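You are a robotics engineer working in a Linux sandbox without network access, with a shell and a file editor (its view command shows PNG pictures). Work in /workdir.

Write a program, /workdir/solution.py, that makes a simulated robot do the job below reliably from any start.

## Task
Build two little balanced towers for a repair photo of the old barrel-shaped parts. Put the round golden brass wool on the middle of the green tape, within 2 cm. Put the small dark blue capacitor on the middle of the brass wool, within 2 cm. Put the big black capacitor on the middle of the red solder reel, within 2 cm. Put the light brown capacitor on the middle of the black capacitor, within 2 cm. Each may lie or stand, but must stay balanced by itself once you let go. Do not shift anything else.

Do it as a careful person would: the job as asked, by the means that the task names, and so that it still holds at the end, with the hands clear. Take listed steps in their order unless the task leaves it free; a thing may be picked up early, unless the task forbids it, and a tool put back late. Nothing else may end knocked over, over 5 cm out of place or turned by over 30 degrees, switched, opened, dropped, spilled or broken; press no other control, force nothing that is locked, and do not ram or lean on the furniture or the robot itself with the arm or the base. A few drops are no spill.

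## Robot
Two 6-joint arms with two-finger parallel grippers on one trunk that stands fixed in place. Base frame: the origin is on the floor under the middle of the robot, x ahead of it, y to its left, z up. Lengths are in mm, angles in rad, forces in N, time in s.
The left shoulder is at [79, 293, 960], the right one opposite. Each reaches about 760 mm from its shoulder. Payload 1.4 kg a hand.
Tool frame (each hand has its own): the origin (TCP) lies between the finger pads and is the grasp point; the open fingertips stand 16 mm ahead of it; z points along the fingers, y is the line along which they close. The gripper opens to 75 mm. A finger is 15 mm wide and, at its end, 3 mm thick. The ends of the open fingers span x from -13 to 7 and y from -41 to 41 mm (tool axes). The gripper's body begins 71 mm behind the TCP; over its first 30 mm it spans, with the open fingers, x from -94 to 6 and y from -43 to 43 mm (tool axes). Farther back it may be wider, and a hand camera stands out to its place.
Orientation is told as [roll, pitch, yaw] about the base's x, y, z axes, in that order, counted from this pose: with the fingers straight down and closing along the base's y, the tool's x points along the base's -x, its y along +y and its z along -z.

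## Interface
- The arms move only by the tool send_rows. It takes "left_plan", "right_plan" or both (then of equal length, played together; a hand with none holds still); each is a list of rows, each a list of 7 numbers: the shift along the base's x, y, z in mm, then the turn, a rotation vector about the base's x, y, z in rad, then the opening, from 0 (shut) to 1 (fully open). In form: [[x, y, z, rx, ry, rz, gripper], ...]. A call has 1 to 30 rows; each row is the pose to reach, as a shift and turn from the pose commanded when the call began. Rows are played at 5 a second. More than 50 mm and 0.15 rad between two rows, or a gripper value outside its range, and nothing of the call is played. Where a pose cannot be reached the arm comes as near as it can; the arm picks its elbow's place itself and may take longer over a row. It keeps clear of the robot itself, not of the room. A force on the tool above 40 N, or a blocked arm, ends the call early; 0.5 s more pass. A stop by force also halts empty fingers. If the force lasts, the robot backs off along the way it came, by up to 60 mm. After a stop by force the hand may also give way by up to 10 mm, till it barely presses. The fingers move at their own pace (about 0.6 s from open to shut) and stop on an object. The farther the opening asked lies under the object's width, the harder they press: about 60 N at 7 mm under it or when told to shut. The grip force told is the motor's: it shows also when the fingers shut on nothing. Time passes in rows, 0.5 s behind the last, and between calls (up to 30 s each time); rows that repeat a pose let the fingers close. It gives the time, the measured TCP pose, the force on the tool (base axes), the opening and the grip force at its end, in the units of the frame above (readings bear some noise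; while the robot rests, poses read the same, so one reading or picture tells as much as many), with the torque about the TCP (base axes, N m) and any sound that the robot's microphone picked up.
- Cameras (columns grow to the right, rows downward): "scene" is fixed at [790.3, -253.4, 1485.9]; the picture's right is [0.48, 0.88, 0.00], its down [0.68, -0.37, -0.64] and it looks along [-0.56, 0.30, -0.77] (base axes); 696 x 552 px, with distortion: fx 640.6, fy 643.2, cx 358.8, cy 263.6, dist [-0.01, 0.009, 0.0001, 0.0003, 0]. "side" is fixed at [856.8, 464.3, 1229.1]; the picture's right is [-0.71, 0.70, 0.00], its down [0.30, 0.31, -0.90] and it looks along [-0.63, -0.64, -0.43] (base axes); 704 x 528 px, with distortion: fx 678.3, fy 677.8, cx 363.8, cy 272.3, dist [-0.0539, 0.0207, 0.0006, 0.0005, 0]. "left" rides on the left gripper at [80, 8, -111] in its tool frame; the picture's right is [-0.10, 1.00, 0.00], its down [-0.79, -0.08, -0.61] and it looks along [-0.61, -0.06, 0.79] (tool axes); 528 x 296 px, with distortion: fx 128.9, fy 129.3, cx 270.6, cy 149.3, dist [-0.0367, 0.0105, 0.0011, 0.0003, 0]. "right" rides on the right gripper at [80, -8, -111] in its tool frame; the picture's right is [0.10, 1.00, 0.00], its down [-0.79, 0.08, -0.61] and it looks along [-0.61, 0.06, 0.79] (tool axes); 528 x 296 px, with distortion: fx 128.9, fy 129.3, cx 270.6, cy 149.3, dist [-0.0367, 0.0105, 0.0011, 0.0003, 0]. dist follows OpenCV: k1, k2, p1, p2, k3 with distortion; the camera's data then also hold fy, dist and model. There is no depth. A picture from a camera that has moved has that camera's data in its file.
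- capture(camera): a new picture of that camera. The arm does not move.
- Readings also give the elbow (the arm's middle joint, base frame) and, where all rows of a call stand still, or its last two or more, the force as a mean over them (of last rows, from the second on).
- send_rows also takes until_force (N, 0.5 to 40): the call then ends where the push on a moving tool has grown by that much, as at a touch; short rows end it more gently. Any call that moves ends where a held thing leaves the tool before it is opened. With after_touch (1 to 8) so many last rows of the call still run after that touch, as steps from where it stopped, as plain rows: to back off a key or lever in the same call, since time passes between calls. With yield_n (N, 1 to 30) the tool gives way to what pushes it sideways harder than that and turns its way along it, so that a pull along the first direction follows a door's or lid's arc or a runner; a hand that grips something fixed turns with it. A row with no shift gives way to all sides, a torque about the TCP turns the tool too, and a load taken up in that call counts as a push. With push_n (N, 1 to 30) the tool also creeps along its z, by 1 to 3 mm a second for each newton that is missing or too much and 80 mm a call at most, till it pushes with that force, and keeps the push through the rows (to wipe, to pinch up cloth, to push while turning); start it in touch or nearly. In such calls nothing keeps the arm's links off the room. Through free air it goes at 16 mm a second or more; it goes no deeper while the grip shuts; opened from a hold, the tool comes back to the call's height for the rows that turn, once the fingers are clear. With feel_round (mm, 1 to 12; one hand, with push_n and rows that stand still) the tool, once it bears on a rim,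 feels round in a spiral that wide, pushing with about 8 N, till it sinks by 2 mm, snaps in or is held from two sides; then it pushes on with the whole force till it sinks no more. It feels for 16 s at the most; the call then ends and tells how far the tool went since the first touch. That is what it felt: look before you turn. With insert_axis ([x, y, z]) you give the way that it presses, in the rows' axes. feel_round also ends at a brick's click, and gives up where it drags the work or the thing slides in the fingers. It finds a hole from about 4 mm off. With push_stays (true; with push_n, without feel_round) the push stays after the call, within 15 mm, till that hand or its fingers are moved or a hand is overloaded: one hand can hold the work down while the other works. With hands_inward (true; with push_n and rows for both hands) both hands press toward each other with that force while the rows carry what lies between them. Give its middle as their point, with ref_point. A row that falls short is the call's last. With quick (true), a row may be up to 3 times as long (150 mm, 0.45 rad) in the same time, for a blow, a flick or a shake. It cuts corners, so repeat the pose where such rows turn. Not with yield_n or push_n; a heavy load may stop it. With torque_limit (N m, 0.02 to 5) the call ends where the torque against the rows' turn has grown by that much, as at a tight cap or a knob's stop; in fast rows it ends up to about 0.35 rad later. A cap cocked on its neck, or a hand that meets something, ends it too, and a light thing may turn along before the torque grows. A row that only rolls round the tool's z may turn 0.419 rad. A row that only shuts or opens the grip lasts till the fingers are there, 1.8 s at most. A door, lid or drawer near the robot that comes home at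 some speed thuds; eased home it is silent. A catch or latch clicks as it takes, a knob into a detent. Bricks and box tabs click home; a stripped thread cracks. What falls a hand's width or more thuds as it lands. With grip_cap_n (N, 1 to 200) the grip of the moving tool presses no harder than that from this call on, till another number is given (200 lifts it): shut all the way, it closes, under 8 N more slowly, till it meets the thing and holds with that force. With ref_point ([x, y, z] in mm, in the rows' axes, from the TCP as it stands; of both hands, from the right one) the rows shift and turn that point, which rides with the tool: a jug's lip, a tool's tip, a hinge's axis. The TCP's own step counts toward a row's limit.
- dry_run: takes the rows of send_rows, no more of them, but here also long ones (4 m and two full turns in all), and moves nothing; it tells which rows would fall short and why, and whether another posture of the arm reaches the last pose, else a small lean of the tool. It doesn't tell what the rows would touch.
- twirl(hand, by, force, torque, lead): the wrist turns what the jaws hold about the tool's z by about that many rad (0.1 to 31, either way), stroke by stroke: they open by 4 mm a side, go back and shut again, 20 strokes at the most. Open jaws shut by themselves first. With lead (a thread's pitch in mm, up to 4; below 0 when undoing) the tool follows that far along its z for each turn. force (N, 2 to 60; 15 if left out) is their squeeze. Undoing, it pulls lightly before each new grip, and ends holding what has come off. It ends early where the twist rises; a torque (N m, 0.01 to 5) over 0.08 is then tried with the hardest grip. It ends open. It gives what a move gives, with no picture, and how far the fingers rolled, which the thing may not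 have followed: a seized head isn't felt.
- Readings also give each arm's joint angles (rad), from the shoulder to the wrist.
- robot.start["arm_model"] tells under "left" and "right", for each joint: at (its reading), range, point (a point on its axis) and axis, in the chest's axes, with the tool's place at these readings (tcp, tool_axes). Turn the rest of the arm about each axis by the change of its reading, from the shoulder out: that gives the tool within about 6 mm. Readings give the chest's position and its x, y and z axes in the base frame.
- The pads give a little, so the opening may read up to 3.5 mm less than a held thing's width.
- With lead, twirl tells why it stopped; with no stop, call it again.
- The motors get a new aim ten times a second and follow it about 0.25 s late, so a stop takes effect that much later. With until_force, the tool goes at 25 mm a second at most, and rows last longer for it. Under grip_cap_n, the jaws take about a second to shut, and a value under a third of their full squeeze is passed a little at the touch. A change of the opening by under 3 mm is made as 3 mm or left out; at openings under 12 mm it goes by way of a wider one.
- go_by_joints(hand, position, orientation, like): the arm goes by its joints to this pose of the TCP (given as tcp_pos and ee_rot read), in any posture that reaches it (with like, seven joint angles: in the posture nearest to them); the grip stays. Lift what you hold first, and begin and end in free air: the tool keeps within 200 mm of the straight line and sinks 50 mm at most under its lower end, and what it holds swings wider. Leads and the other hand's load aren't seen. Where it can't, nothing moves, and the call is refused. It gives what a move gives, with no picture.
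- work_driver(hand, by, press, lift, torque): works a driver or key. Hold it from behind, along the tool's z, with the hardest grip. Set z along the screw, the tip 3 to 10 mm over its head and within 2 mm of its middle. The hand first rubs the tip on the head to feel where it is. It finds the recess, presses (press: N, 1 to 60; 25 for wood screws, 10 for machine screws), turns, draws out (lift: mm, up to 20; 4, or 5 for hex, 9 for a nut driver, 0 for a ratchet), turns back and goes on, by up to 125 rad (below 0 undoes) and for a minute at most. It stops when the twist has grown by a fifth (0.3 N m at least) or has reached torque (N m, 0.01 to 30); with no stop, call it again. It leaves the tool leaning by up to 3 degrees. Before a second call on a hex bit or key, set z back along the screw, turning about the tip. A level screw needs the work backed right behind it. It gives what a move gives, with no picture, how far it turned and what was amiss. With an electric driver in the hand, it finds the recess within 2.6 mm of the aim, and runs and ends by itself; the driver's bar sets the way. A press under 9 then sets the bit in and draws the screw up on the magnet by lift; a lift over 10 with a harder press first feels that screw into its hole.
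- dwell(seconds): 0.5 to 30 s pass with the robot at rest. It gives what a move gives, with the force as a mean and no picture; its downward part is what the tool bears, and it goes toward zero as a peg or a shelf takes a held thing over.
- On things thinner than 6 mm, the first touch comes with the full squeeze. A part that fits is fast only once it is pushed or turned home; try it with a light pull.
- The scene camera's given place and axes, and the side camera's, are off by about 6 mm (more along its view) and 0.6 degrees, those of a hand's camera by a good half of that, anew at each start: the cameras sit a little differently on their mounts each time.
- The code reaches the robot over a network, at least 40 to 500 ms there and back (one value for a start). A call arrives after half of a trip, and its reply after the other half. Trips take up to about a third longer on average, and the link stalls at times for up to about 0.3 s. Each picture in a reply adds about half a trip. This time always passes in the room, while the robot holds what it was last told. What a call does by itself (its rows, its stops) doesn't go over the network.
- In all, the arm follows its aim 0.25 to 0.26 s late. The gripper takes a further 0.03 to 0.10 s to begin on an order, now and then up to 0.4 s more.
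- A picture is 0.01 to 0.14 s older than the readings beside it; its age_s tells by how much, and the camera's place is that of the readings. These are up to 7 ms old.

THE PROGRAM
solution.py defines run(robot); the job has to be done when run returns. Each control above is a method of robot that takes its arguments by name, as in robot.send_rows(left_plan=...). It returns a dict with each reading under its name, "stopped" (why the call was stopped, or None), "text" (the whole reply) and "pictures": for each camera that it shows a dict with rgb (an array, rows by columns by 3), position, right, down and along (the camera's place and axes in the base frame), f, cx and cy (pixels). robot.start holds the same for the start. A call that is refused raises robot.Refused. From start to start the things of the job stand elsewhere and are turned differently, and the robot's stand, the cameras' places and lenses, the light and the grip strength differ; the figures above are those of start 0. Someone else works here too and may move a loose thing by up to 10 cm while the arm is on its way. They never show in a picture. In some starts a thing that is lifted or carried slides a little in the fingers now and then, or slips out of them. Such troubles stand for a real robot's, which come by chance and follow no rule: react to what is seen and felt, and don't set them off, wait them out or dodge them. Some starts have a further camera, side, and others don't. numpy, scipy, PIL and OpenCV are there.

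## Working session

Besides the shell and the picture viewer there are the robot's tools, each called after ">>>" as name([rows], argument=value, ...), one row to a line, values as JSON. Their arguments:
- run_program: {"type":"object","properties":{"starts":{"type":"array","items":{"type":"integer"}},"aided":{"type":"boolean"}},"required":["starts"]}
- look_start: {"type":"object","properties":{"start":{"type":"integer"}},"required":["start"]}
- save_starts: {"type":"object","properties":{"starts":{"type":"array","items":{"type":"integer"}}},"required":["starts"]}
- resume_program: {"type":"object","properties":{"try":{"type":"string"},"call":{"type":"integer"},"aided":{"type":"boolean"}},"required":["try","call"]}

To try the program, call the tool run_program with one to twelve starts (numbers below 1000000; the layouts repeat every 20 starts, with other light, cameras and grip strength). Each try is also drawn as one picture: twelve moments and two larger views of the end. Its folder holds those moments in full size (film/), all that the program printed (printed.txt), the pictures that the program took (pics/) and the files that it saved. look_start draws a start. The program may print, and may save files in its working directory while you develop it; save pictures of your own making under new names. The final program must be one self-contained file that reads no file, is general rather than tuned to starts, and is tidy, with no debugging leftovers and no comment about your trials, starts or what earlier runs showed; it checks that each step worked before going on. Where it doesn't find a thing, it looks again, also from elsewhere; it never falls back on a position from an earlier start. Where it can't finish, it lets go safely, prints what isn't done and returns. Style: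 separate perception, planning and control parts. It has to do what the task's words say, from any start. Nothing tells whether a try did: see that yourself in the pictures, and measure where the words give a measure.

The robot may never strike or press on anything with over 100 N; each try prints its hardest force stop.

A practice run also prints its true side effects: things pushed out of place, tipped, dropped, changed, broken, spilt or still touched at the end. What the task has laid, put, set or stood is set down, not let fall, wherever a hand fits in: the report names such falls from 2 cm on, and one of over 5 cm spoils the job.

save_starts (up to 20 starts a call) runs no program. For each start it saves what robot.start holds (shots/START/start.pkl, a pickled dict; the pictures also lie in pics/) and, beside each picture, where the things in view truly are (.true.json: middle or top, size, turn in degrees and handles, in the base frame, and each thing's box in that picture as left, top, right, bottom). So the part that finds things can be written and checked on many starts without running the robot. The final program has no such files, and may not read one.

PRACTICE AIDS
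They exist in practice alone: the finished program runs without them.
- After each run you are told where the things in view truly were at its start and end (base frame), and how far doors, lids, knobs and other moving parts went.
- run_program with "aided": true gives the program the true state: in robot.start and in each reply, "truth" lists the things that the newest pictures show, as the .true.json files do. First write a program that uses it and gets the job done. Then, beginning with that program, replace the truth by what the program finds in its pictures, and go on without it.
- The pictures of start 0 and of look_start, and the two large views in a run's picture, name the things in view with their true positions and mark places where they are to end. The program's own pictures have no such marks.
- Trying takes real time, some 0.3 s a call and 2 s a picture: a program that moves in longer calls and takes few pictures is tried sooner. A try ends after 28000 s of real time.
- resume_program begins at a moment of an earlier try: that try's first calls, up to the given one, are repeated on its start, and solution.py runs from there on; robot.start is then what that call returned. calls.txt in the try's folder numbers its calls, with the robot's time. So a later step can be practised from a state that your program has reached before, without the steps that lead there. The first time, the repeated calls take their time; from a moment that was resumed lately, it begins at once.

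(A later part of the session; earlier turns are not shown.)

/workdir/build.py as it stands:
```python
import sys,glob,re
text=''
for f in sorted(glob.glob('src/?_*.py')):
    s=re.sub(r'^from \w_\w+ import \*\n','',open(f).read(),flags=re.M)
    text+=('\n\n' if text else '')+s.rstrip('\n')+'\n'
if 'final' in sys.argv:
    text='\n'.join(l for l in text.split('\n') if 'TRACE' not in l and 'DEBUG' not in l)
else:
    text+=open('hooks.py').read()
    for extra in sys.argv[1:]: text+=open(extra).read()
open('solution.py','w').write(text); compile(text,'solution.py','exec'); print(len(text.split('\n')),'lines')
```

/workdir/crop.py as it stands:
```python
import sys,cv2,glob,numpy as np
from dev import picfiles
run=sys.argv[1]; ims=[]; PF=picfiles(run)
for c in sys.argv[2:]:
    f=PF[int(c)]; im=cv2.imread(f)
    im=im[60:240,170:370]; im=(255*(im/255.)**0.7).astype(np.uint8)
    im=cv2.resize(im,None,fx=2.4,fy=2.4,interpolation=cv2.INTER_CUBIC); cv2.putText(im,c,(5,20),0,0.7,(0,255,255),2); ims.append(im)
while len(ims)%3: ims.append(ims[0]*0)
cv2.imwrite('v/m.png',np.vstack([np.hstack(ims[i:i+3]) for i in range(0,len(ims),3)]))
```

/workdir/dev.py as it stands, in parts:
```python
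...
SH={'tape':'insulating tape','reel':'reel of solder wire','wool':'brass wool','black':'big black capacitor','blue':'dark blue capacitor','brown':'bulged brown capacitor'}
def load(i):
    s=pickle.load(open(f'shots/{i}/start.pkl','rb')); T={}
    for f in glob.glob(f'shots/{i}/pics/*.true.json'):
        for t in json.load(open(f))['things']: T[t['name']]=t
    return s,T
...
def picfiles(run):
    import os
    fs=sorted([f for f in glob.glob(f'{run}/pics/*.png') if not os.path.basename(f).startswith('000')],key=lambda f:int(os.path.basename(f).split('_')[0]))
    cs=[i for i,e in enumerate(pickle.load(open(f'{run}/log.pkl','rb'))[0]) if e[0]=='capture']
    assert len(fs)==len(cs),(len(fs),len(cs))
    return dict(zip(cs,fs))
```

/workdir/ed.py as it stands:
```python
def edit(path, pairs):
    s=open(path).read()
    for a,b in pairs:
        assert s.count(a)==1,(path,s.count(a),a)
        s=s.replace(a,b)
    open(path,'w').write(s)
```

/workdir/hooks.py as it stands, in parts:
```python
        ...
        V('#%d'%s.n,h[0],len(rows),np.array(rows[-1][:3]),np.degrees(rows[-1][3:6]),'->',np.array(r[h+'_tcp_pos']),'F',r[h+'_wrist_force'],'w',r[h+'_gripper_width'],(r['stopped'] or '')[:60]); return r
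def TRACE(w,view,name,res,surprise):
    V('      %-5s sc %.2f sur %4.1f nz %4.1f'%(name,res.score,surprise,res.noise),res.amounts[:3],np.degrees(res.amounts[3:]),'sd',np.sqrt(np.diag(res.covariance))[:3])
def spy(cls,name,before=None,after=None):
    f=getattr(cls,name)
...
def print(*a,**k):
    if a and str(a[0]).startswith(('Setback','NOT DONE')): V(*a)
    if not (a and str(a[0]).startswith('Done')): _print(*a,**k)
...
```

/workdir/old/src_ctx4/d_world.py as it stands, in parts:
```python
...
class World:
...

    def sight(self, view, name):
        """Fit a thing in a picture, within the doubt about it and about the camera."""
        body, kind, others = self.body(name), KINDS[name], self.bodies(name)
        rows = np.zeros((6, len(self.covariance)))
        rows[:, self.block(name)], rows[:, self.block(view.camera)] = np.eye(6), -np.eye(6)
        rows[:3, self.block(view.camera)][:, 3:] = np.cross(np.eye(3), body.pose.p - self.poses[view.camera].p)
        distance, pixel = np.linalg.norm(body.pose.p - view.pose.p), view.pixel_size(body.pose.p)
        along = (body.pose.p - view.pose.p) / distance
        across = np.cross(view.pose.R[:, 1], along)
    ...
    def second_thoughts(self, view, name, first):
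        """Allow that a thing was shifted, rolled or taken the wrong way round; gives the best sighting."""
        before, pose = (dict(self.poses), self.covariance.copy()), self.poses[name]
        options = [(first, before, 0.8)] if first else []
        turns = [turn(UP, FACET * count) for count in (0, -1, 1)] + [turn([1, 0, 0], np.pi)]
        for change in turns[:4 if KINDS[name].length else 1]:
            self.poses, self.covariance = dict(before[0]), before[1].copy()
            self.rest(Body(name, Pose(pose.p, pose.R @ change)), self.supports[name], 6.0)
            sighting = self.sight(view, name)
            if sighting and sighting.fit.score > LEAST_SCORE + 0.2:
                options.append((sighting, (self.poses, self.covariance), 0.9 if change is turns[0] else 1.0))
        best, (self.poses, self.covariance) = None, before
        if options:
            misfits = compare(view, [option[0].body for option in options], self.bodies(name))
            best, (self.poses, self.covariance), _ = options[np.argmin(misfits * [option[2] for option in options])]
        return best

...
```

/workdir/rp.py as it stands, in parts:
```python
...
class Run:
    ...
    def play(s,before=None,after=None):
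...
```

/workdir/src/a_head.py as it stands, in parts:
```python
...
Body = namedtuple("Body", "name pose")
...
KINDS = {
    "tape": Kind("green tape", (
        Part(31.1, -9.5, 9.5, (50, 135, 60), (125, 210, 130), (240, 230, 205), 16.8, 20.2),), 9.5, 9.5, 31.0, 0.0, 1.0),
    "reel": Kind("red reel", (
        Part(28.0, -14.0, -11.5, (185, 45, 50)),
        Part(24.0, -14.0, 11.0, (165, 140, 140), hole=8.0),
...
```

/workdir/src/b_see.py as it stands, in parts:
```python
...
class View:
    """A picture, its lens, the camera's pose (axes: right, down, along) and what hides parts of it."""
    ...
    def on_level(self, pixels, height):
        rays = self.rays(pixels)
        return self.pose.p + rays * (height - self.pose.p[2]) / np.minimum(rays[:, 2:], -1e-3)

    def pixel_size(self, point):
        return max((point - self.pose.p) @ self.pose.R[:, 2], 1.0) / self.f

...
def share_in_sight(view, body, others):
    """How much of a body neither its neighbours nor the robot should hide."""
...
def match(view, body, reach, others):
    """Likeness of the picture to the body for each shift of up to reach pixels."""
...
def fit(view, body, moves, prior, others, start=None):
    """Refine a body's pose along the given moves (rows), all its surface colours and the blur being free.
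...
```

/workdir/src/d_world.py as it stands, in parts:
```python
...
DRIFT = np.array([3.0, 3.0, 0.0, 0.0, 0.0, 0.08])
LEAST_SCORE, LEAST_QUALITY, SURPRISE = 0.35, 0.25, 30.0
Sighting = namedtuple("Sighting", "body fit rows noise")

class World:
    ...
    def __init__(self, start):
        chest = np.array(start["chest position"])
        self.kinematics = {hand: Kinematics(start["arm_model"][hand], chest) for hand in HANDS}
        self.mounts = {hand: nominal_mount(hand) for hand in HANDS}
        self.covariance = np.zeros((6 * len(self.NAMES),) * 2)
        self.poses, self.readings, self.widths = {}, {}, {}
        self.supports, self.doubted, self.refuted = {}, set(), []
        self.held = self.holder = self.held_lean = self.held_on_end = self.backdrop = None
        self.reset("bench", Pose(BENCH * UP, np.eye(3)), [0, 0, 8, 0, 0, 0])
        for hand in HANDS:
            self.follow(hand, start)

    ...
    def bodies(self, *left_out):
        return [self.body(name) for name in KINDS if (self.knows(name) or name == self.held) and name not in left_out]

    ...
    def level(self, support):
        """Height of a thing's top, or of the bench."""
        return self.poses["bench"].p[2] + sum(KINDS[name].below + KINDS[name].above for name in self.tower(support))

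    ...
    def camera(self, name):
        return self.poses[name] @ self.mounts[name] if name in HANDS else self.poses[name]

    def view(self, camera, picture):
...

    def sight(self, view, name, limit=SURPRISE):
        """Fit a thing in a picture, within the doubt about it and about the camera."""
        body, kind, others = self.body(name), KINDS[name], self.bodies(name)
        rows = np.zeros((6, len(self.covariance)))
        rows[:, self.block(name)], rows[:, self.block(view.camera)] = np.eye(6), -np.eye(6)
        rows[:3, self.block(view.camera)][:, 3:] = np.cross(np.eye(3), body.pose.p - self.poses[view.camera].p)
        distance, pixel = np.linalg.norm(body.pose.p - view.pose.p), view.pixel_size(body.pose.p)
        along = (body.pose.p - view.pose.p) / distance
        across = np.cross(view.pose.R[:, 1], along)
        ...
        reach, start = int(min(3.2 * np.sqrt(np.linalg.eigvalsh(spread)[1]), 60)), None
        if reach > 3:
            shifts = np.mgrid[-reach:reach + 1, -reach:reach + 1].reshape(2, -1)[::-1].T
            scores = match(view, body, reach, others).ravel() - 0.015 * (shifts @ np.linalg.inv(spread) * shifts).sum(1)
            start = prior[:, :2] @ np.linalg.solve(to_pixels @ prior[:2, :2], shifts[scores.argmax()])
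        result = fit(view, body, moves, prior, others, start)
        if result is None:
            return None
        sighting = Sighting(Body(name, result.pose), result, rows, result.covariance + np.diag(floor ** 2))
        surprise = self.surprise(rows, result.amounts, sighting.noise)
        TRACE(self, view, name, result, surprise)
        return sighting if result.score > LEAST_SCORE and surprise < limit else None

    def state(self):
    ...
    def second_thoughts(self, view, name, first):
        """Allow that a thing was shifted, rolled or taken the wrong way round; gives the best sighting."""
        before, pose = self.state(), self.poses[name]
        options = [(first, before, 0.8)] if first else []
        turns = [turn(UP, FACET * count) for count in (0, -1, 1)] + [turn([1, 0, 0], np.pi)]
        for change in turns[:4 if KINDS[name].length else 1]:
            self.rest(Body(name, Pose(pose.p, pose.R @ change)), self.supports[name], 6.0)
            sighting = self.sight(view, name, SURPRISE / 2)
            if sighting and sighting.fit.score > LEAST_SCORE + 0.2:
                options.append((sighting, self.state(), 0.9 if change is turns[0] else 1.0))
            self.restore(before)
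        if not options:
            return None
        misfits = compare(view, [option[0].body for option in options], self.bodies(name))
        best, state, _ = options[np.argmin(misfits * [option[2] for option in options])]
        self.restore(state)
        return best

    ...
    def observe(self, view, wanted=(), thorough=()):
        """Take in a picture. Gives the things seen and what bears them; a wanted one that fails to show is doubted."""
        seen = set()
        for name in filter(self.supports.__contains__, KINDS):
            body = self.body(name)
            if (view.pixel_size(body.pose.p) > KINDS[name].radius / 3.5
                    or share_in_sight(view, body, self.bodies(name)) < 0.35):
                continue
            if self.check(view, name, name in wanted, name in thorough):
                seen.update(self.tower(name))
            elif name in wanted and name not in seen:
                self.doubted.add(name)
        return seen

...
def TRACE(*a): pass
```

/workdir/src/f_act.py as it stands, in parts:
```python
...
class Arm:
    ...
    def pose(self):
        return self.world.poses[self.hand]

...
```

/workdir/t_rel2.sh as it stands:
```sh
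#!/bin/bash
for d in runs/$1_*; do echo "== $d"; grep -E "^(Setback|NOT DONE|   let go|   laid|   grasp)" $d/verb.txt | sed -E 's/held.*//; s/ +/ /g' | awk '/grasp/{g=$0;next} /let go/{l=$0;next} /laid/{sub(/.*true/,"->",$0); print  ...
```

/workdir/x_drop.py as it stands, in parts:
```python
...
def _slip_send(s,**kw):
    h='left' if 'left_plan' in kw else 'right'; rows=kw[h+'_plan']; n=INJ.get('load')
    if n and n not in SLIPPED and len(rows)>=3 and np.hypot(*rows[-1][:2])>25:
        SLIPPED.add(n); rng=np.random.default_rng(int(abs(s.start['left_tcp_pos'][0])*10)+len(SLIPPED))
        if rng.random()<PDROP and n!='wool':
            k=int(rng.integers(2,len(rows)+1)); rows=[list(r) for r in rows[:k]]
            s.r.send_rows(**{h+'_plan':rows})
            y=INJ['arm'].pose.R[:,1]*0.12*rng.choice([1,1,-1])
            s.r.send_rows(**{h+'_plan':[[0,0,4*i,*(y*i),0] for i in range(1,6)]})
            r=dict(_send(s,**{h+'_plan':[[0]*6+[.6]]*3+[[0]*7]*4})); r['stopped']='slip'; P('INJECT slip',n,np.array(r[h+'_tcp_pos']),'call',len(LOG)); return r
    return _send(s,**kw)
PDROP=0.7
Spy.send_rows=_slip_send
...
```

```bash
cd /workdir && awk '/^PLAN wool/{c++} c==1' runs/017_start27/verb.txt | grep -v -E "quality|asked" | cut -c1-140 | head -56
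```

```text
PLAN wool tape ('right', 'cost 0.2 lean 25 head 20', 'tape') call 6
#6 r 11 [ 144.5  259.3 -139.6] [ -2.9 -26.2  53.7] -> [ 416.3 -183.9  862.5] F [1.5, -0.2, 2.9] w 71.0 
#7 capture right
      wool  sc 0.61 sur 16.0 nz  6.0 [-25.3  26.4 -23.5] [  5.1 -11.4] sd [1.1 0.9 5.5]
      wool  sc 0.61 sur 18.4 nz  6.1 [-25.   26.1 -23.6] [  4.  -11.1] sd [1.  0.8 4.7]
      brown sc 0.70 sur 20.9 nz  7.4 [ 19.8  -8.3 -14.3] [ 0.3  2.5 -7.4] sd [0.4 0.2 2.6]
      black sc 0.14 sur  5.0 nz 12.0 [ 4.   8.5 12.1] [ 9.   2.8 11.2] sd [ 1.1  1.5 18.9]
#8 r 4 [31.5 -9.8 -5.8] [-4.4 -2.4  6.6] -> [ 445.6 -193.1  856.4] F [-4.7, -1.2, -0.2] w 71.0 
#9 capture right
      wool  sc 0.09 sur  9.1 nz  3.2 [ 6.7  2.3 10.5] [ 6.6 17.7] sd [0.6 0.6 4.9]
      wool  sc 0.59 sur 14.8 nz  6.4 [  1.   19.  -17.2] [-1.7 -3.8] sd [0.5 0.7 4.2]
      brown sc 0.72 sur  5.7 nz  7.7 [-1.8 -0.1 -9.2] [14.7  1.8 -1.3] sd [0.2 0.2 2.6]
      black sc 0.25 sur 22.5 nz  7.4 [10.4 25.  71.7] [ -2.  -12.2   6.6] sd [ 2.6  2.6 41.2]
      blue  sc 0.83 sur 14.6 nz  6.3 [-10.2  -5.7  -8.6] [ 8.1  7.7 -0.2] sd [0.2 0.2 4.8]
   seen ['blue', 'brown', 'wool'] err [ -7.   -0.6 -12.5   5.1   0.5  -1.4] 
Setback: the brass wool has been moved.
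#10 r 5 [ 2.4  0.7 38.6] [ 0.3 -1.1  0. ] -> [ 446.1 -193.3  885.8] F [-0.2, 0.4, -1.7] w 71.0 
#11 r 12 [-168.6 -250.3  126.6] [  1.6  28.9 -58.3] -> [ 280.7 -442.8 1015. ] F [-1.5, 1.8, -2.5] w 71.0 
#12 capture scene
      tape  sc 0.91 sur  0.1 nz 11.9 [ 0.1  0.  -4.2] [-0.4  0.7] sd [0.  0.  0.6]
      reel  sc 0.65 sur  0.6 nz 25.6 [ 0.1 -0.   4.8] [-1.7  2. ] sd [0.1 0.1 1.2]
      wool  sc 0.03 sur  6.7 nz  6.9 [  1.2   6.8 -34.2] [ 8.3 -6.6] sd [ 0.6  0.6 17.8]
      wool  sc 0.03 sur  2.2 nz  6.9 [  0.7   7.1 -30.3] [ 7.5 -5.6] sd [ 0.6  0.5 15.5]
      brown sc 0.83 sur  0.7 nz 14.0 [-0.1  0.1  7.8] [-3.6 -0.3  3.9] sd [0.1 0.2 4.6]
      black sc 0.79 sur  0.8 nz 10.4 [ 0.1 -0.  10.8] [ 0.3  2.9 -4.1] sd [0.1 0.1 1.8]
      blue  sc 0.89 sur  0.1 nz 11.6 [ 0.   0.  -6.9] [-0.6 -0.  -1.8] sd [0.1 0.1 2.9]
   search wool [(0.76, '[ 466.7 -235.3  804.6]', None, '')]
      wool  sc 0.83 sur  0.0 nz 30.8 [-0.   0.1  1.1] [ 0.1 -1.2] sd [ 0.2  0.3 10.3]
   recover wool scene True [ 466.8 -235.2  804.6] None roll 175 true [ 471.  -239.   791.7]
   seen ['black', 'blue', 'brown', 'reel', 'tape', 'wool'] 
SURVEY {'tape': '[-1.   5.7 12.6]', 'reel': '[ 0.5  5.7 12.6]', 'wool': '[-4.2  3.8 12.9]', 'brown': '[-4.1  5.4 12.6]', 'black': '[ 0.9  4.
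```

```bash
cd /workdir && python3 - <<'E'
import glob,re,numpy as np,collections
A=collections.defaultdict(list); F=[]
for d in sorted(glob.glob('runs/01[3467]_*')):
    seen=set(); first=False; big=False; cam=''
    for l in open(d+'/verb.txt'):
        m=re.match(r'#\d+ [lr] (\d+) ',l)
        if m: big=int(m[1])>5 or (big and not looked); looked=False
        m=re.match(r'#\d+ capture (\w+)',l)
        if m: cam=m[1]; seen=set(); first=big and not looked and cam in('left','right'); looked=True
        m=re.match(r' +(\w+) +sc +(\S+) sur +(\S+)',l)
        if m and m[1] not in seen and cam:
            seen.add(m[1])
            if float(m[2])>.35:
                A[m[1],cam=='scene'].append(float(m[3]))
                if first: F.append((float(m[3]),d[5:],m[1])); first=False
for k,v in sorted(A.items()):
    v=np.array(v); print(k,len(v),np.percentile(v,[50,90,99]).round(1),(v>12).sum(),(v>20).sum(),(v>30).sum())
F.sort(); print(len(F),F[len(F)//2],F[-8:])
E
cat > t_cam.py <<'E'
from dev import *
from d_world import *
E=[]
for i in range(60):
    s,T=load(i)
    for cam in('scene',):
        f=glob.glob(f'shots/{i}/pics/*{cam}.true.json')[0]; v=View(cam,s['pictures'][cam])
        for t in json.load(open(f))['things']:
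            if t['name']==SH['tape']:
                b=t['box']; c=np.array(t['centre']); E.append(v.on_level(np.array([(b[0]+b[2])/2,(b[1]+b[3])/2]),c[2])[0]-c)
E=np.array(E); print(E.std(0),np.percentile(np.linalg.norm(E,axis=1),[50,90,100]))
E
python3 t_cam.py
```

```text
('black', False) 398 [1.  4.4 9.9] 4 0 0
('black', True) 99 [ 0.8  7.7 30.7] 8 3 2
('blue', False) 379 [ 1.1  3.7 11.3] 2 0 0
('blue', True) 96 [ 0.5  1.6 10. ] 1 0 0
('brown', False) 335 [1.  3.4 7.2] 1 1 0
('brown', True) 99 [0.7 2.3 4.1] 0 0 0
('reel', False) 503 [1.8 4.3 9.8] 3 0 0
('reel', True) 99 [0.7 3.1 5.4] 0 0 0
('tape', False) 477 [ 1.1  4.8 15.3] 10 1 1
('tape', True) 99 [ 0.3  1.7 13.9] 2 1 1
('wool', False) 414 [0.6 1.8 4.5] 2 0 0
('wool', True) 96 [ 0.4  3.1 11.5] 0 0 0
146 (1.2, '014_start16', 'reel') [(4.9, '016_start22', 'tape'), (5.1, '017_start28', 'tape'), (5.6, '014_start17', 'tape'), (5.8, '014_start17', 'tape'), (6.4, '017_start28', 'tape'), (6.6, '014_start2', 'tape'), (12.0, '016_start26', 'tape'), (16.0, '017_start27', 'wool')]
[6.1  8.25 0.  ] [ 8.27 16.07 23.52]
```

```bash
cd /workdir && python3 - <<'E'
from ed import edit
edit('src/d_world.py',[
('LEAST_SCORE, LEAST_QUALITY, SURPRISE = 0.35, 0.25, 30.0','LEAST_SCORE, LEAST_QUALITY, MOST_SURPRISE = 0.35, 0.25, 18.0'),
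('Sighting = namedtuple("Sighting", "body fit rows noise")','Sighting = namedtuple("Sighting", "body fit rows noise surprise")'),
('[0, 0, 8, 0, 0, 0]','[0, 0, 4, 0, 0, 0]'),
('def sight(self, view, name, limit=SURPRISE):','def sight(self, view, name):'),
('''        sighting = Sighting(Body(name, result.pose), result, rows, result.covariance + np.diag(floor ** 2))
        surprise = self.surprise(rows, result.amounts, sighting.noise)
        TRACE(self, view, name, result, surprise)
        return sighting if result.score > LEAST_SCORE and surprise < limit else None
''','''        noise = result.covariance + np.diag(floor ** 2)
        sighting = Sighting(Body(name, result.pose), result, rows, noise, self.surprise(rows, result.amounts, noise))
        TRACE(self, view, name, result, sighting.surprise)
        return sighting if result.score > LEAST_SCORE and sighting.surprise < MOST_SURPRISE else None
'''),
('sighting = self.sight(view, name, SURPRISE / 2)','sighting = self.sight(view, name)'),
('''        """Take in a picture. Gives the things seen and what bears them; a wanted one that fails to show is doubted."""
        seen = set()
        for name in filter(self.supports.__contains__, KINDS):
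            body = self.body(name)
            if (view.pixel_size(body.pose.p) > KINDS[name].radius / 3.5
                    or share_in_sight(view, body, self.bodies(name)) < 0.35):
                continue
''','''        """Take in a picture. Gives the things seen and what bears them; a wanted one that fails to show is doubted.

        What surprises least goes first, so that a thing that was moved is not mistaken for an error of the camera.
        """
        def oddness(name):
            sighting = self.sight(view, name)
            return sighting.surprise - 5 * sighting.fit.score if sighting else np.inf

        seen = set()
        for name in sorted((name for name in self.supports if self.in_sight(view, name)), key=oddness):
'''),
('''    def sight(self, view, name):''','''    def in_sight(self, view, name):
        body = self.body(name)
        return (view.pixel_size(body.pose.p) < KINDS[name].radius / 3.5
                and share_in_sight(view, body, self.bodies(name)) > 0.35)

    def sight(self, view, name):'''),
])
edit('hooks.py',[("""def TRACE(w,view,name,res,surprise):
""","""def TRACE(w,view,name,res,surprise):
    if __import__('sys')._getframe(2).f_code.co_name=='oddness': return
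""")])
E
cat > t_tmp.py <<'E'
from rp import *
R=Run(sys.argv[1])
def tr(w,view,name,res,surprise): print('      %-5s sc %.2f sur %4.1f'%(name,res.score,surprise),res.amounts[:3],sys._getframe(2).f_code.co_name)
def before(R,w,v,e):
    if e[2]>=7: d_world.TRACE=tr
def after(R,w,v,e,r):
    if e[0]=='recognises': print(e[2],e[1],r,w.level(None)); raise SystemExit
R.play(before,after)
E
OMP_NUM_THREADS=1 python3 t_tmp.py runs/017_start27; python3 crop.py runs/017_start27 7 9; python3 - <<'E'
import cv2,sys
sys.path.insert(0,'/workdir'); import os; os.chdir('/workdir')
from dev import picfiles
import numpy as np
P=picfiles('runs/017_start27'); cv2.imwrite('v/m.png',np.hstack([cv2.resize((255*(cv2.imread(P[i])/255.)**.7).astype(np.uint8),None,fx=1.3,fy=1.3) for i in(7,9)]))
E
```

```text
      wool  sc 0.60 sur 19.3 [-28.5  27.1  -9.6] oddness
      brown sc 0.73 sur  4.0 [-2.2 13.2 -9. ] oddness
      black sc 0.37 sur  8.8 [14.2 15.5 16.1] oddness
      brown sc 0.73 sur  4.0 [-2.2 13.2 -9. ] check
      black sc 0.56 sur  3.4 [ 6.  -1.8 24.3] check
      wool  sc 0.40 sur 15.7 [-1.6 10.8 -5.6] check
      wool  sc 0.62 sur 18.6 [-27.   12.9 -10. ] second_thoughts
7 ['right', 'wool'] True 783.2743196121156
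```

View /workdir/v/m.png

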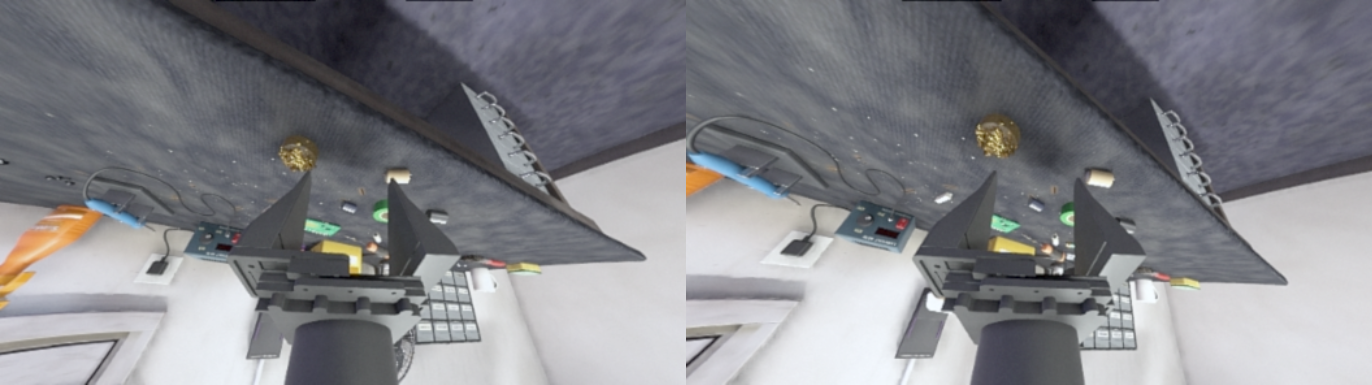

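```bash
cd /workdir && python3 - <<'E'
from ed import edit
edit('src/d_world.py',[
('LEAST_SCORE, LEAST_QUALITY, MOST_SURPRISE = 0.35, 0.25, 18.0','LEAST_SCORE, LEAST_QUALITY, MOST_SURPRISE = 0.33, 0.25, 18.0'),
('''        sighting = Sighting(Body(name, result.pose), result, rows, noise, self.surprise(rows, result.amounts, noise))
        TRACE(self, view, name, result, sighting.surprise)
        return sighting if result.score > LEAST_SCORE and sighting.surprise < MOST_SURPRISE else None
''','''        surprise = self.surprise(rows, result.amounts, noise)
        TRACE(self, view, name, result, surprise)
        if surprise > MOST_SURPRISE or result.score < LEAST_SCORE + 0.02 * surprise:
            return None
        return Sighting(Body(name, result.pose), result, rows, noise, surprise)
''')])
E
OMP_NUM_THREADS=1 python3 t_tmp.py runs/017_start27 | tail -3; sed -i 's/PDROP=0.7/PDROP=1/; s/0.12\*rng.choice/0.14*rng.choice/; s/\[\[0,0,4\*i,/[[0,0,9*i,/' x_drop.py; python3 build.py x_drop.py
```

```text
      wool  sc 0.61 sur 20.0 [-26.9  14.9  -8.5] second_thoughts
      black sc 0.56 sur  3.4 [ 6.  -1.8 24.3] check
7 ['right', 'wool'] False 782.6404023285298
1714 lines
```

>>> run_program(starts=[30,31,32], aided=true)

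```text
start 30: the program ran to its end; ended at 394 s after 203 calls; force stops 0; side effects: capacitor4 was dropped, not set down; picture: runs/018_start30/film.png
truly, at the start (base frame, mm): brass wool middle [446.0, -247.0, 794.0], turned 83.0 degrees; insulating tape middle [586.0, -163.0, 789.0], turned 117.0 degrees; dark blue capacitor middle [504.0, -71.0, 788.0], turned 172.0 degrees; big black capacitor middle [570.0, 72.0, 791.0], turned -143.0 degrees; reel of solder wire middle [602.0, 0.0, 794.0], turned -90.0 degrees; bulged brown capacitor middle [466.0, 91.0, 789.0], turned 22.0 degrees; cement resistor middle [700.0, -320.0, 784.0], turned -20.0 degrees; white penlight cell middle [698.0, -32.0, 787.0], turned -138.0 degrees; green timing board middle [730.0, -210.0, 785.0], turned -90.0 degrees; green penlight cell middle [690.0, 30.0, 787.0], turned -66.0 degrees
truly, at the end (base frame, mm): brass wool middle [584.0, -163.0, 813.0], turned 83.0 degrees; insulating tape middle [586.0, -163.0, 789.0], turned 117.0 degrees; dark blue capacitor middle [587.0, -165.0, 836.0], turned -170.0 degrees; big black capacitor middle [594.0, 10.0, 819.0], turned 149.0 degrees; reel of solder wire middle [602.0, 0.0, 794.0], turned -90.0 degrees; bulged brown capacitor middle [594.0, 10.0, 839.0], turned -31.0 degrees
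truly, parts that move: flux remover spray trigger turns from 0 (shut) to 20 (open) degrees: -0 at the start, -0 to -0 on the way, -0 at the end; soldering station switch turns from -12 (shut) to 12 (open) degrees: -12 at the start, -12 to -12 on the way, -12 at the end; desk fan speed dial turns from 0 (shut) to 120 (open) degrees: 0 at the start, 0 to 0 on the way, 0 at the end; desk fan vanes turns from 0 (shut) to 180 (open) degrees: 0 at the start, 0 to 0 on the way, 0 at the end
  after survey {'tape': (None, True, '[ 586.  -163.   789.5]', 0, 'err 16'), 'reel': (None, True, '[594.5  10.5 794. ]', 0, 'err 16'), 'wool': (None, True, '[ 446.  -247.   791.7]', 0, 'err 15')}
INJECT slip blue [ 566.7 -166.   906.2] call 54
   let go blue  held [-1.1  0.  11.6] call 54
Setback: the dark blue capacitor slipped out of the fingers.
   recover blue scene True [ 537.6 -152.   788.2] None roll 45 true [ 532.5 -149.8  788. ]
INJECT slip black [569.   56.2 880.1] call 106
   let go black  held [-0.5  0.   9.2] call 106
Setback: the big black capacitor slipped out of the fingers.
INJECT slip brown [531.7  45.2 914.5] call 160
   let go brown  held [-0.7  0.  10.9] call 160
Setback: the light brown capacitor slipped out of the fingers.
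   recover brown scene True [569.3  42.8 790.7] None roll -0 true [565.  46. 789.]

start 31: the program ran to its end; ended at 945 s after 255 calls; force stops 0; side effects: capacitor4 was dropped, not set down; capacitor2 was dropped, not set down; picture: runs/018_start31/film.png
truly, at the start (base frame, mm): brass wool middle [471.0, -113.0, 794.0], turned -65.0 degrees; insulating tape middle [517.0, -27.0, 789.0], turned 86.0 degrees; dark blue capacitor middle [449.0, -35.0, 788.0], turned 128.0 degrees; big black capacitor middle [462.0, 232.0, 791.0], turned -52.0 degrees; reel of solder wire middle [547.0, 121.0, 794.0], turned -110.0 degrees; bulged brown capacitor middle [438.0, 149.0, 789.0], turned 82.0 degrees; green penlight cell middle [640.0, 130.0, 787.0], turned -66.0 degrees; pliers middle [647.0, 311.0, 788.0], turned -106.0 degrees; test socket switch middle [370.0, -700.0, 690.0], turned to 12.0 degrees (shut -12.0, open 12.0); white penlight cell middle [648.0, 68.0, 787.0], turned -138.0 degrees; spare cord plug middle [525.0, -704.0, 787.0], turned -90.0 degrees; brass spring middle [407.0, -802.0, 805.0], turned 118.0 degrees; rosin stick middle [436.0, -799.0, 808.0], turned -92.0 degrees; black parts tin middle [442.0, -801.0, 791.0], turned -90.0 degrees
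truly, at the end (base frame, mm): brass wool middle [516.0, -30.0, 813.0], turned -55.0 degrees; insulating tape middle [517.0, -27.0, 789.0], turned 86.0 degrees; dark blue capacitor middle [519.0, -29.0, 836.0], turned 29.0 degrees; big black capacitor middle [541.0, 134.0, 819.0], turned -20.0 degrees; reel of solder wire middle [547.0, 121.0, 794.0], turned -110.0 degrees; bulged brown capacitor middle [538.0, 134.0, 839.0], turned 158.0 degrees; dusting brush middle [637.0, 540.0, 788.0], turned -89.0 degrees; spare cord plug middle [525.0, -704.0, 787.0], turned -90.0 degrees; brass spring middle [407.0, -802.0, 805.0], turned 118.0 degrees; pliers middle [647.0, 311.0, 788.0], turned -106.0 degrees; rosin stick middle [436.0, -799.0, 808.0], turned -92.0 degrees
truly, parts that move: test socket switch turns from -12 (shut) to 12 (open) degrees: 12 at the start, 12 to 12 on the way, 12 at the end; soldering station switch turns from -12 (shut) to 12 (open) degrees: -12 at the start, -12 to -12 on the way, -12 at the end; flux remover spray trigger turns from 0 (shut) to 20 (open) degrees: -0 at the start, -0 to -0 on the way, -0 at the end; desk fan speed dial turns from 0 (shut) to 120 (open) degrees: 0 at the start, 0 to 0 on the way, 0 at the end; desk fan vanes turns from 0 (shut) to 180 (open) degrees: 0 at the start, 0 to 0 on the way, 0 at the end
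INJECT slip blue [480.7 -21.7 923.7] call 56
   let go blue  held [-3.8  0.  13. ] call 56
Setback: the dark blue capacitor slipped out of the fingers.
   recover blue scene True [420.5 -14.3 788.1] None roll -45 true [421.6 -18.6 788. ]
Setback: the dark blue capacitor does not lie as it did.
   recover blue scene True [420.3 -14.4 788.5] None roll -45 true [421.6 -18.6 788. ]
   recover blue right False
Setback: the dark blue capacitor does not show where it was.
Setback: the dark blue capacitor does not lie as it did.
   recover blue scene False
   recover blue side False
   recover blue scene False
   recover blue side False
   recover blue right False
   recover blue left False
   recover blue right False
   recover blue left False
   recover blue right True [417.3 -20.7 789.3] None roll 0 true [421.6 -18.6 788. ]
   recover blue right True [495.3 -48.8 837.2] wool roll 90 true [421.6 -18.6 788. ]
Setback: the dark blue capacitor has been moved.
   recover blue scene False
   recover blue side True [414.6 -31.6 789.2] None roll -90 true [421.6 -18.6 788. ]
INJECT slip black [499.8 194.8 881.5] call 156
   let go black  held [-0.5 -0.   9.4] call 156
Setback: the big black capacitor slipped out of the fingers.
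INJECT slip brown [454.3 146.7 897.6] call 208
   let go brown  held [-2.2 -0.   9.2] call 208
Setback: the light brown capacitor slipped out of the fingers.
   recover brown scene True [447.9 111.5 789.6] None roll 0 true [449. 114. 789.]

start 32: the program ran to its end; ended at 454 s after 221 calls; force stops 0; side effects: capacitor2 was dropped, not set down; capacitor4 was dropped, not set down; picture: runs/018_start32/film.png
truly, at the start (base frame, mm): brass wool middle [321.0, -59.0, 794.0], turned -89.0 degrees; insulating tape middle [501.0, -85.0, 789.0], turned -6.0 degrees; dark blue capacitor middle [362.0, 94.0, 788.0], turned 18.0 degrees; big black capacitor middle [342.0, 188.0, 791.0], turned 92.0 degrees; reel of solder wire middle [484.0, 37.0, 794.0], turned 101.0 degrees; bulged brown capacitor middle [382.0, 139.0, 789.0], turned 65.0 degrees; green penlight cell middle [590.0, 80.0, 787.0], turned -66.0 degrees; white penlight cell middle [598.0, 18.0, 787.0], turned -138.0 degrees; pliers middle [597.0, 261.0, 788.0], turned -106.0 degrees; green timing board middle [630.0, -160.0, 785.0], turned -90.0 degrees; cement resistor middle [600.0, -270.0, 784.0], turned -20.0 degrees
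truly, at the end (base frame, mm): brass wool middle [501.0, -95.0, 813.0], turned -97.0 degrees; insulating tape middle [503.0, -89.0, 789.0], turned -4.0 degrees; dark blue capacitor middle [501.0, -95.0, 836.0], turned 31.0 degrees; big black capacitor middle [494.0, 27.0, 819.0], turned -31.0 degrees; reel of solder wire middle [484.0, 37.0, 794.0], turned 101.0 degrees; bulged brown capacitor middle [496.0, 27.0, 839.0], turned 149.0 degrees; pliers middle [597.0, 261.0, 788.0], turned -106.0 degrees; cement resistor middle [600.0, -270.0, 784.0], turned -20.0 degrees; spare cord plug middle [475.0, -754.0, 787.0], turned -90.0 degrees; soldering iron cord middle [663.0, -421.0, 786.0]
truly, parts that move: desk fan speed dial turns from 0 (shut) to 120 (open) degrees: 0 at the start, 0 to 0 on the way, 0 at the end; flux remover spray trigger turns from 0 (shut) to 20 (open) degrees: -0 at the start, -0 to -0 on the way, -0 at the end; desk fan vanes turns from 0 (shut) to 180 (open) degrees: 0 at the start, 0 to 0 on the way, 0 at the end
INJECT slip blue [431.5   9.5 904.8] call 56
   let go blue  held [-2.7  0.  10.9] call 56
Setback: the dark blue capacitor slipped out of the fingers.
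INJECT slip black [474.5  48.6 892.1] call 111
   let go black  held [-3.9  0.   6.7] call 111
Setback: the big black capacitor slipped out of the fingers.
   recover black scene True [457.2 111.6 792.7] None roll 0 true [458.6 105.1 791. ]
Setback: the big black capacitor does not lie as it did.
   recover black scene True [435.5 112.3 792.5] None roll 90 true [458.6 105.1 791. ]
  after survey {'black': (None, True, '[458.6 105.1 791. ]', 90, 'err 24')}
INJECT slip brown [429.6  92.5 903.5] call 176
   let go brown  held [-0.1 -0.  11.5] call 176
Setback: the light brown capacitor slipped out of the fingers.
```

```bash
cd /workdir && ./t_rel2.sh 018; awk '/INJECT slip blue/{c=1} /INJECT slip black/{c=0} c' runs/018_start31/verb.txt | grep -E "^PLAN|Setback|blue|capture" | grep -v -E "quality blue (reel|tape|black|brown)|quality blue \w+ -?0.0|seen|SURVEY" | cut -c1-130 | head -70
```

```text
== runs/018_start30
 wool est [-2.7 -0.7 0.6] true [-3.1 -0.5 -0.3] tilt 0  -> [-3.1 -0.5 -0.3] tilt 0 roll 15 |   [-0.1 0.4 -0.6] borne -1.8
Setback: the dark blue capacitor slipped out of the fingers.
 blue est [-0.2 -0.9 1.9] true [ 0.9 -2.5 0.3] tilt 45  -> [ 0.9 -2.5 0.3] tilt 45 roll 45 |   [-0.4 -0.5 -0.2] borne 0.3
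Setback: the big black capacitor slipped out of the fingers.
 black est [-1.8 -0.6 -1.1] true [-3. -1.2 0. ] tilt 0  -> [-3. -1.2 0. ] tilt 0 roll -0 |   [-2.4 -0.3 0.3] borne 0.3
Setback: the light brown capacitor slipped out of the fingers.
 brown est [ 1.1 0.5 -0. ] true [ 2. -0. 0.] tilt 0  -> [ 2. -0. 0.] tilt 0 roll 0 known False |   [-1.4 0.5 1.1] borne 0.3
== runs/018_start31
 wool est [-2.4 -0.4 -1.4] true [-4.1 -1. -0.3] tilt 0  -> [-4.1 -1. -0.3] tilt 0 roll -82 |   [-0.3 -0. -1.5] borne -3.4
Setback: the dark blue capacitor slipped out of the fingers.
Setback: the dark blue capacitor does not lie as it did.
Setback: the dark blue capacitor does not show where it was.
Setback: the dark blue capacitor does not lie as it did.
Setback: the dark blue capacitor has been moved.
 blue est [-1. -0.1 1. ] true [ 4.8 -0.6 0.3] tilt 90  -> [ 4.8 -0.6 0.3] tilt 90 roll -45 known False |   [0.3 1.9 0.2] borne 0.2
Setback: the big black capacitor slipped out of the fingers.
 black est [-4. -1. 0.9] true [-0.6 -0.3 0. ] tilt 0  -> [-0.6 -0.3 0. ] tilt 0 roll 0 |   [0.3 2.2 0.6] borne 0.3
Setback: the light brown capacitor slipped out of the fingers.
 brown est [-0.7 -1.1 -2.4] true [-4.8 -1.1 -0. ] tilt 0  -> [-4.8 -1.1 0. ] tilt 0 roll -0 |   [-0.9 1.2 -0. ] borne 0.2
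== runs/018_start32
 wool est [-2.7 2. -3.7] true [-5.6 -3.7 -0.3] tilt 0  -> [-5.6 -3.7 -0.3] tilt 0 roll -89 |   [2.4 1.7 1.4] borne -2.1
Setback: the dark blue capacitor slipped out of the fingers.
 blue est [-0. -0.1 3.3] true [1.7 0. 0.3] tilt 45  -> [1.7 0. 0.3] tilt 45 roll -45 |   [1.4 0.6 0.2] borne 0.2
Setback: the big black capacitor slipped out of the fingers.
Setback: the big black capacitor does not lie as it did.
 black est [1.1 0.7 1.8] true [ 2.6 0.2 -0. ] tilt 90  -> [2.6 0.2 0. ] tilt 90 roll -90 |   [-1.9 0.2 1.3] borne 0.2
Setback: the light brown capacitor slipped out of the fingers.
 brown est [ 1.1 -0. -1.8] true [-0.3 1. 0. ] tilt 45  -> [-0.3 1. -0. ] tilt 45 roll -45 |   [0.3 0.6 0.2] borne 0.2
INJECT slip blue [480.7 -21.7 923.7] call 56
   let go blue  held [-3.8  0.  13. ] call 56
Setback: the dark blue capacitor slipped out of the fingers.
#57 capture scene
      quality blue None 0.54 [0.58, -0.13, 0.17, 0.3, 0.0, 5.85]
      quality blue None 0.61 [0.65, -0.34, -0.02, 0.11, 0.0, 3.14]
      quality blue None 0.49 [0.61, 0.56, -0.02, -0.31, 0.0, 3.15]
      quality blue None 0.33 [0.6, -0.34, 0.05, -0.42, 0.0, 1.66]
      quality blue None 0.62 [0.65, -0.28, -0.02, 0.09, 0.0, 3.12]
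      quality blue None 0.14 [0.4, -0.25, 0.12, -0.79, 0.0, 1.27]
      quality blue None 0.34 [0.6, -0.36, 0.05, -0.41, 0.0, 1.71]
   search blue [(0.62, '[421.  -13.7 788.1]', None, ''), (0.61, '[420.8 -13.5 788.1]', None, ''), (0.54, '[421.3 -21.  788.1]', No
      blue  sc 0.74 sur  1.2 nz  8.3 [-0.9  0.3  1.6] [-0.2 -4.4  7. ] sd [ 0.4  0.5 23.2]
      quality blue None 0.57 [0.6, -0.23, -0.02, 0.2, 0.0, 3.14]
   recover blue scene True [420.5 -14.3 788.1] None roll -45 true [421.6 -18.6 788. ]
PLAN blue wool ('right', 'cost 0.5 lean 25 head -19', 'wool') call 58
#59 capture right
      blue  sc 0.35 sur 11.5 nz  6.2 [10.9 -0.1 -1. ] [ 4.7 -1.4 -4.6] sd [0.5 0.6 8.1]
      blue  sc 0.37 sur  4.7 nz  6.2 [11.4  0.3  4.8] [ 3.   0.4 -8.5] sd [0.4 0.6 9.1]
      blue  sc -0.00 sur  0.5 nz  5.8 [-1.7 -0.2  1.2] [ 0.2  2.5 -4.7] sd [0.2 0.2 2.8]
      blue  sc 0.35 sur  1.8 nz  7.0 [ 5.  -2.   8.4] [ 5.1 -1.2  1.6] sd [0.8 0.6 8.4]
      blue  sc 0.48 sur  3.6 nz  6.2 [10.9  0.4  7.8] [ 2.1 -3.5  3.2] sd [0.4 0.6 6.6]
Setback: the dark blue capacitor does not lie as it did.
#61 capture scene
      quality blue wool 0.13 [0.19, -0.08, 0.0, 0.0, 0.0, 1.8]
      quality blue None 0.29 [0.6, 1.15, -0.02, -0.35, 0.0, 2.76]
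      quality blue None 0.31 [0.31, -0.1, -0.02, -0.06, 0.0, 5.44]
      quality blue None 0.53 [0.55, 0.09, -0.02, 0.22, 0.0, 5.95]
      quality blue None 0.59 [0.64, -0.2, -0.02, 0.01, 0.0, 2.45]
   search blue [(0.39, '[421.  -13.7 788.5]', None, ''), (0.33, '[421.6 -21.2 788.5]', None, ''), (0.29, '[429.1 -27.5 792.8]', No
      blue  sc 0.74 sur  3.2 nz  7.6 [-1.5  0.4 14. ] [ 2.1 -7.2 11.3] sd [ 0.5  0.6 22.1]
      quality blue None 0.49 [0.57, -0.24, -0.09, 0.13, 0.0, 2.34]
   recover blue scene True [420.3 -14.4 788.5] None roll -45 true [421.6 -18.6 788. ]
PLAN blue wool ('right', 'cost 0.5 lean 25 head -18', 'wool') call 62
#63 capture right
      blue  sc 0.75 sur 17.5 nz  9.3 [12.2  0.8 16.2] [  4.2   3.4 -10.2] sd [0.4 0.4 7.9]
      blue  sc 0.75 sur  6.5 nz  9.3 [11.8  0.7 17.7] [ 3.9  4.6 -5.9] sd [0.3 0.4 7.4]
      blue  sc 0.15 sur  8.7 nz 19.6 [ 5.3  9.2 31.8] [-14.8   4.4 -11. ] sd [ 0.9  1.1 12.8]
      blue  sc 0.73 sur  3.8 nz 11.7 [ 6.  -1.8 18.8] [ 6.3  1.  -0.8] sd [0.7 0.5 7.9]
      blue  sc 0.79 sur  4.7 nz  9.6 [11.5  0.4  9.6] [ 4.5 -3.8  4.9] sd [0.4 0.4 6.6]
#65 capture right
      blue  sc 0.61 sur  1.2 nz  7.5 [ 0.2 -0.1  5.8] [ 2.5  2.9 -5.5] sd [0.5 0.4 6.9]
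#68 capture right
      blue  sc 0.38 sur  3.6 nz  6.0 [0.6 0.2 8. ] [ -2.    5.5 -11.5] sd [0.5 0.5 6.4]
      blue  sc 0.35 sur  1.6 nz  6.2 [-0.  -0.3  8.1] [ 1.2  5.7 -5.4] sd [0.5 0.5 6.2]
      blue  sc -0.00 sur  3.9 nz  7.1 [-0.4 -1.4  8.8] [ -3.    2.8 -15.1] sd [ 0.8  0.7 10.6]
      blue  sc 0.28 sur  3.7 nz  8.5 [-7.6 -0.1 18.4] [5.9 2.8 4.5] sd [ 0.8  0.7 10.2]
      blue  sc 0.46 sur  1.4 nz  5.9 [ 0.7 -0.5  0.7] [ 0.8 -3.4  8.2] sd [0.4 0.5 6. ]
      quality blue wool 0.15 [0.63, 1.29, 0.0, 0.0, 0.0, 1.47]
   search blue [(0.15, '[486.1 -41.7 836.5]', 'wool', ''), (0.12, '[549.6 104.3 816.5]', 'reel', ''), (0.08, '[343.5  28.9 792.8]'
   recover blue right False
Setback: the dark blue capacitor does not show where it was.
#72 capture scene
      blue  sc 0.00 sur 31.6 nz  7.2 [-5.7 -0.7 19.7] [ 1.4 -7.6 -4.9] sd [ 0.5  0.4 24.6]
      blue  sc 0.75 sur  4.9 nz  7.9 [ -8.    4.8 -26. ] [ 0.9 -4.4 10.4] sd [ 0.5  0.6 25.6]
      blue  sc 0.73 sur  1.5 nz  7.0 [-5.3 -1.1  8.1] [ 4.2 -2.8 -4.7] sd [ 0.3  0.4 21.6]
      blue  sc 0.79 sur  7.9 nz  7.1 [ -9.7   8.7 -61.6] [ 2.9  4.3 -3.1] sd [ 0.3  0.3 18.4]
      blue  sc 0.69 sur  4.4 nz  8.1 [-8.2  4.7  1.9] [ 0.9  6.3 -7.3] sd [ 0.5  0.5 19.1]
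      quality blue None 0.64 [0.65, -0.13, -0.02, 0.14, 0.0, 5.63]
PLAN blue wool ('right', 'cost 0.5 lean 25 head -24', 'wool') call 73
#74 capture right
      blue  sc 0.26 sur 10.6 nz 10.4 [ 8.9 -4.7  0.2] [-0.1  1.1  0.1] sd [ 0.9  0.7 10.8]
      blue  sc 0.27 sur  3.8 nz 10.1 [ 9.5 -4.7  4.7] [ 0.6  2.2 -2.2] sd [ 0.9  0.6 13.8]
      blue  sc 0.36 sur  8.8 nz  8.8 [15.7 -3.5 11.3] [-4.5  5.1 -5.2] sd [0.7 0.6 8.2]
      blue  sc 0.43 sur  3.1 nz 10.2 [ 3.  -3.4  5.3] [ 1.2  2.2 10.9] sd [0.5 0.6 8. ]
      blue  sc 0.34 sur  4.1 nz 10.0 [ 9.1 -4.8  4.2] [ 2.  -5.8 -0.7] sd [ 0.9  0.7 11.8]
Setback: the dark blue capacitor does not lie as it did.
#76 capture scene
      quality blue None 0.27 [0.61, -0.47, 0.11, -0.32, 0.0, 1.4]
   search blue [(0.08, '[516.8  -9.9 840.9]', 'wool', 'END'), (0.06, '[516.9 -15.7 836.6]', 'wool', ''), (0.02, '[542.9 154.6 816.
```

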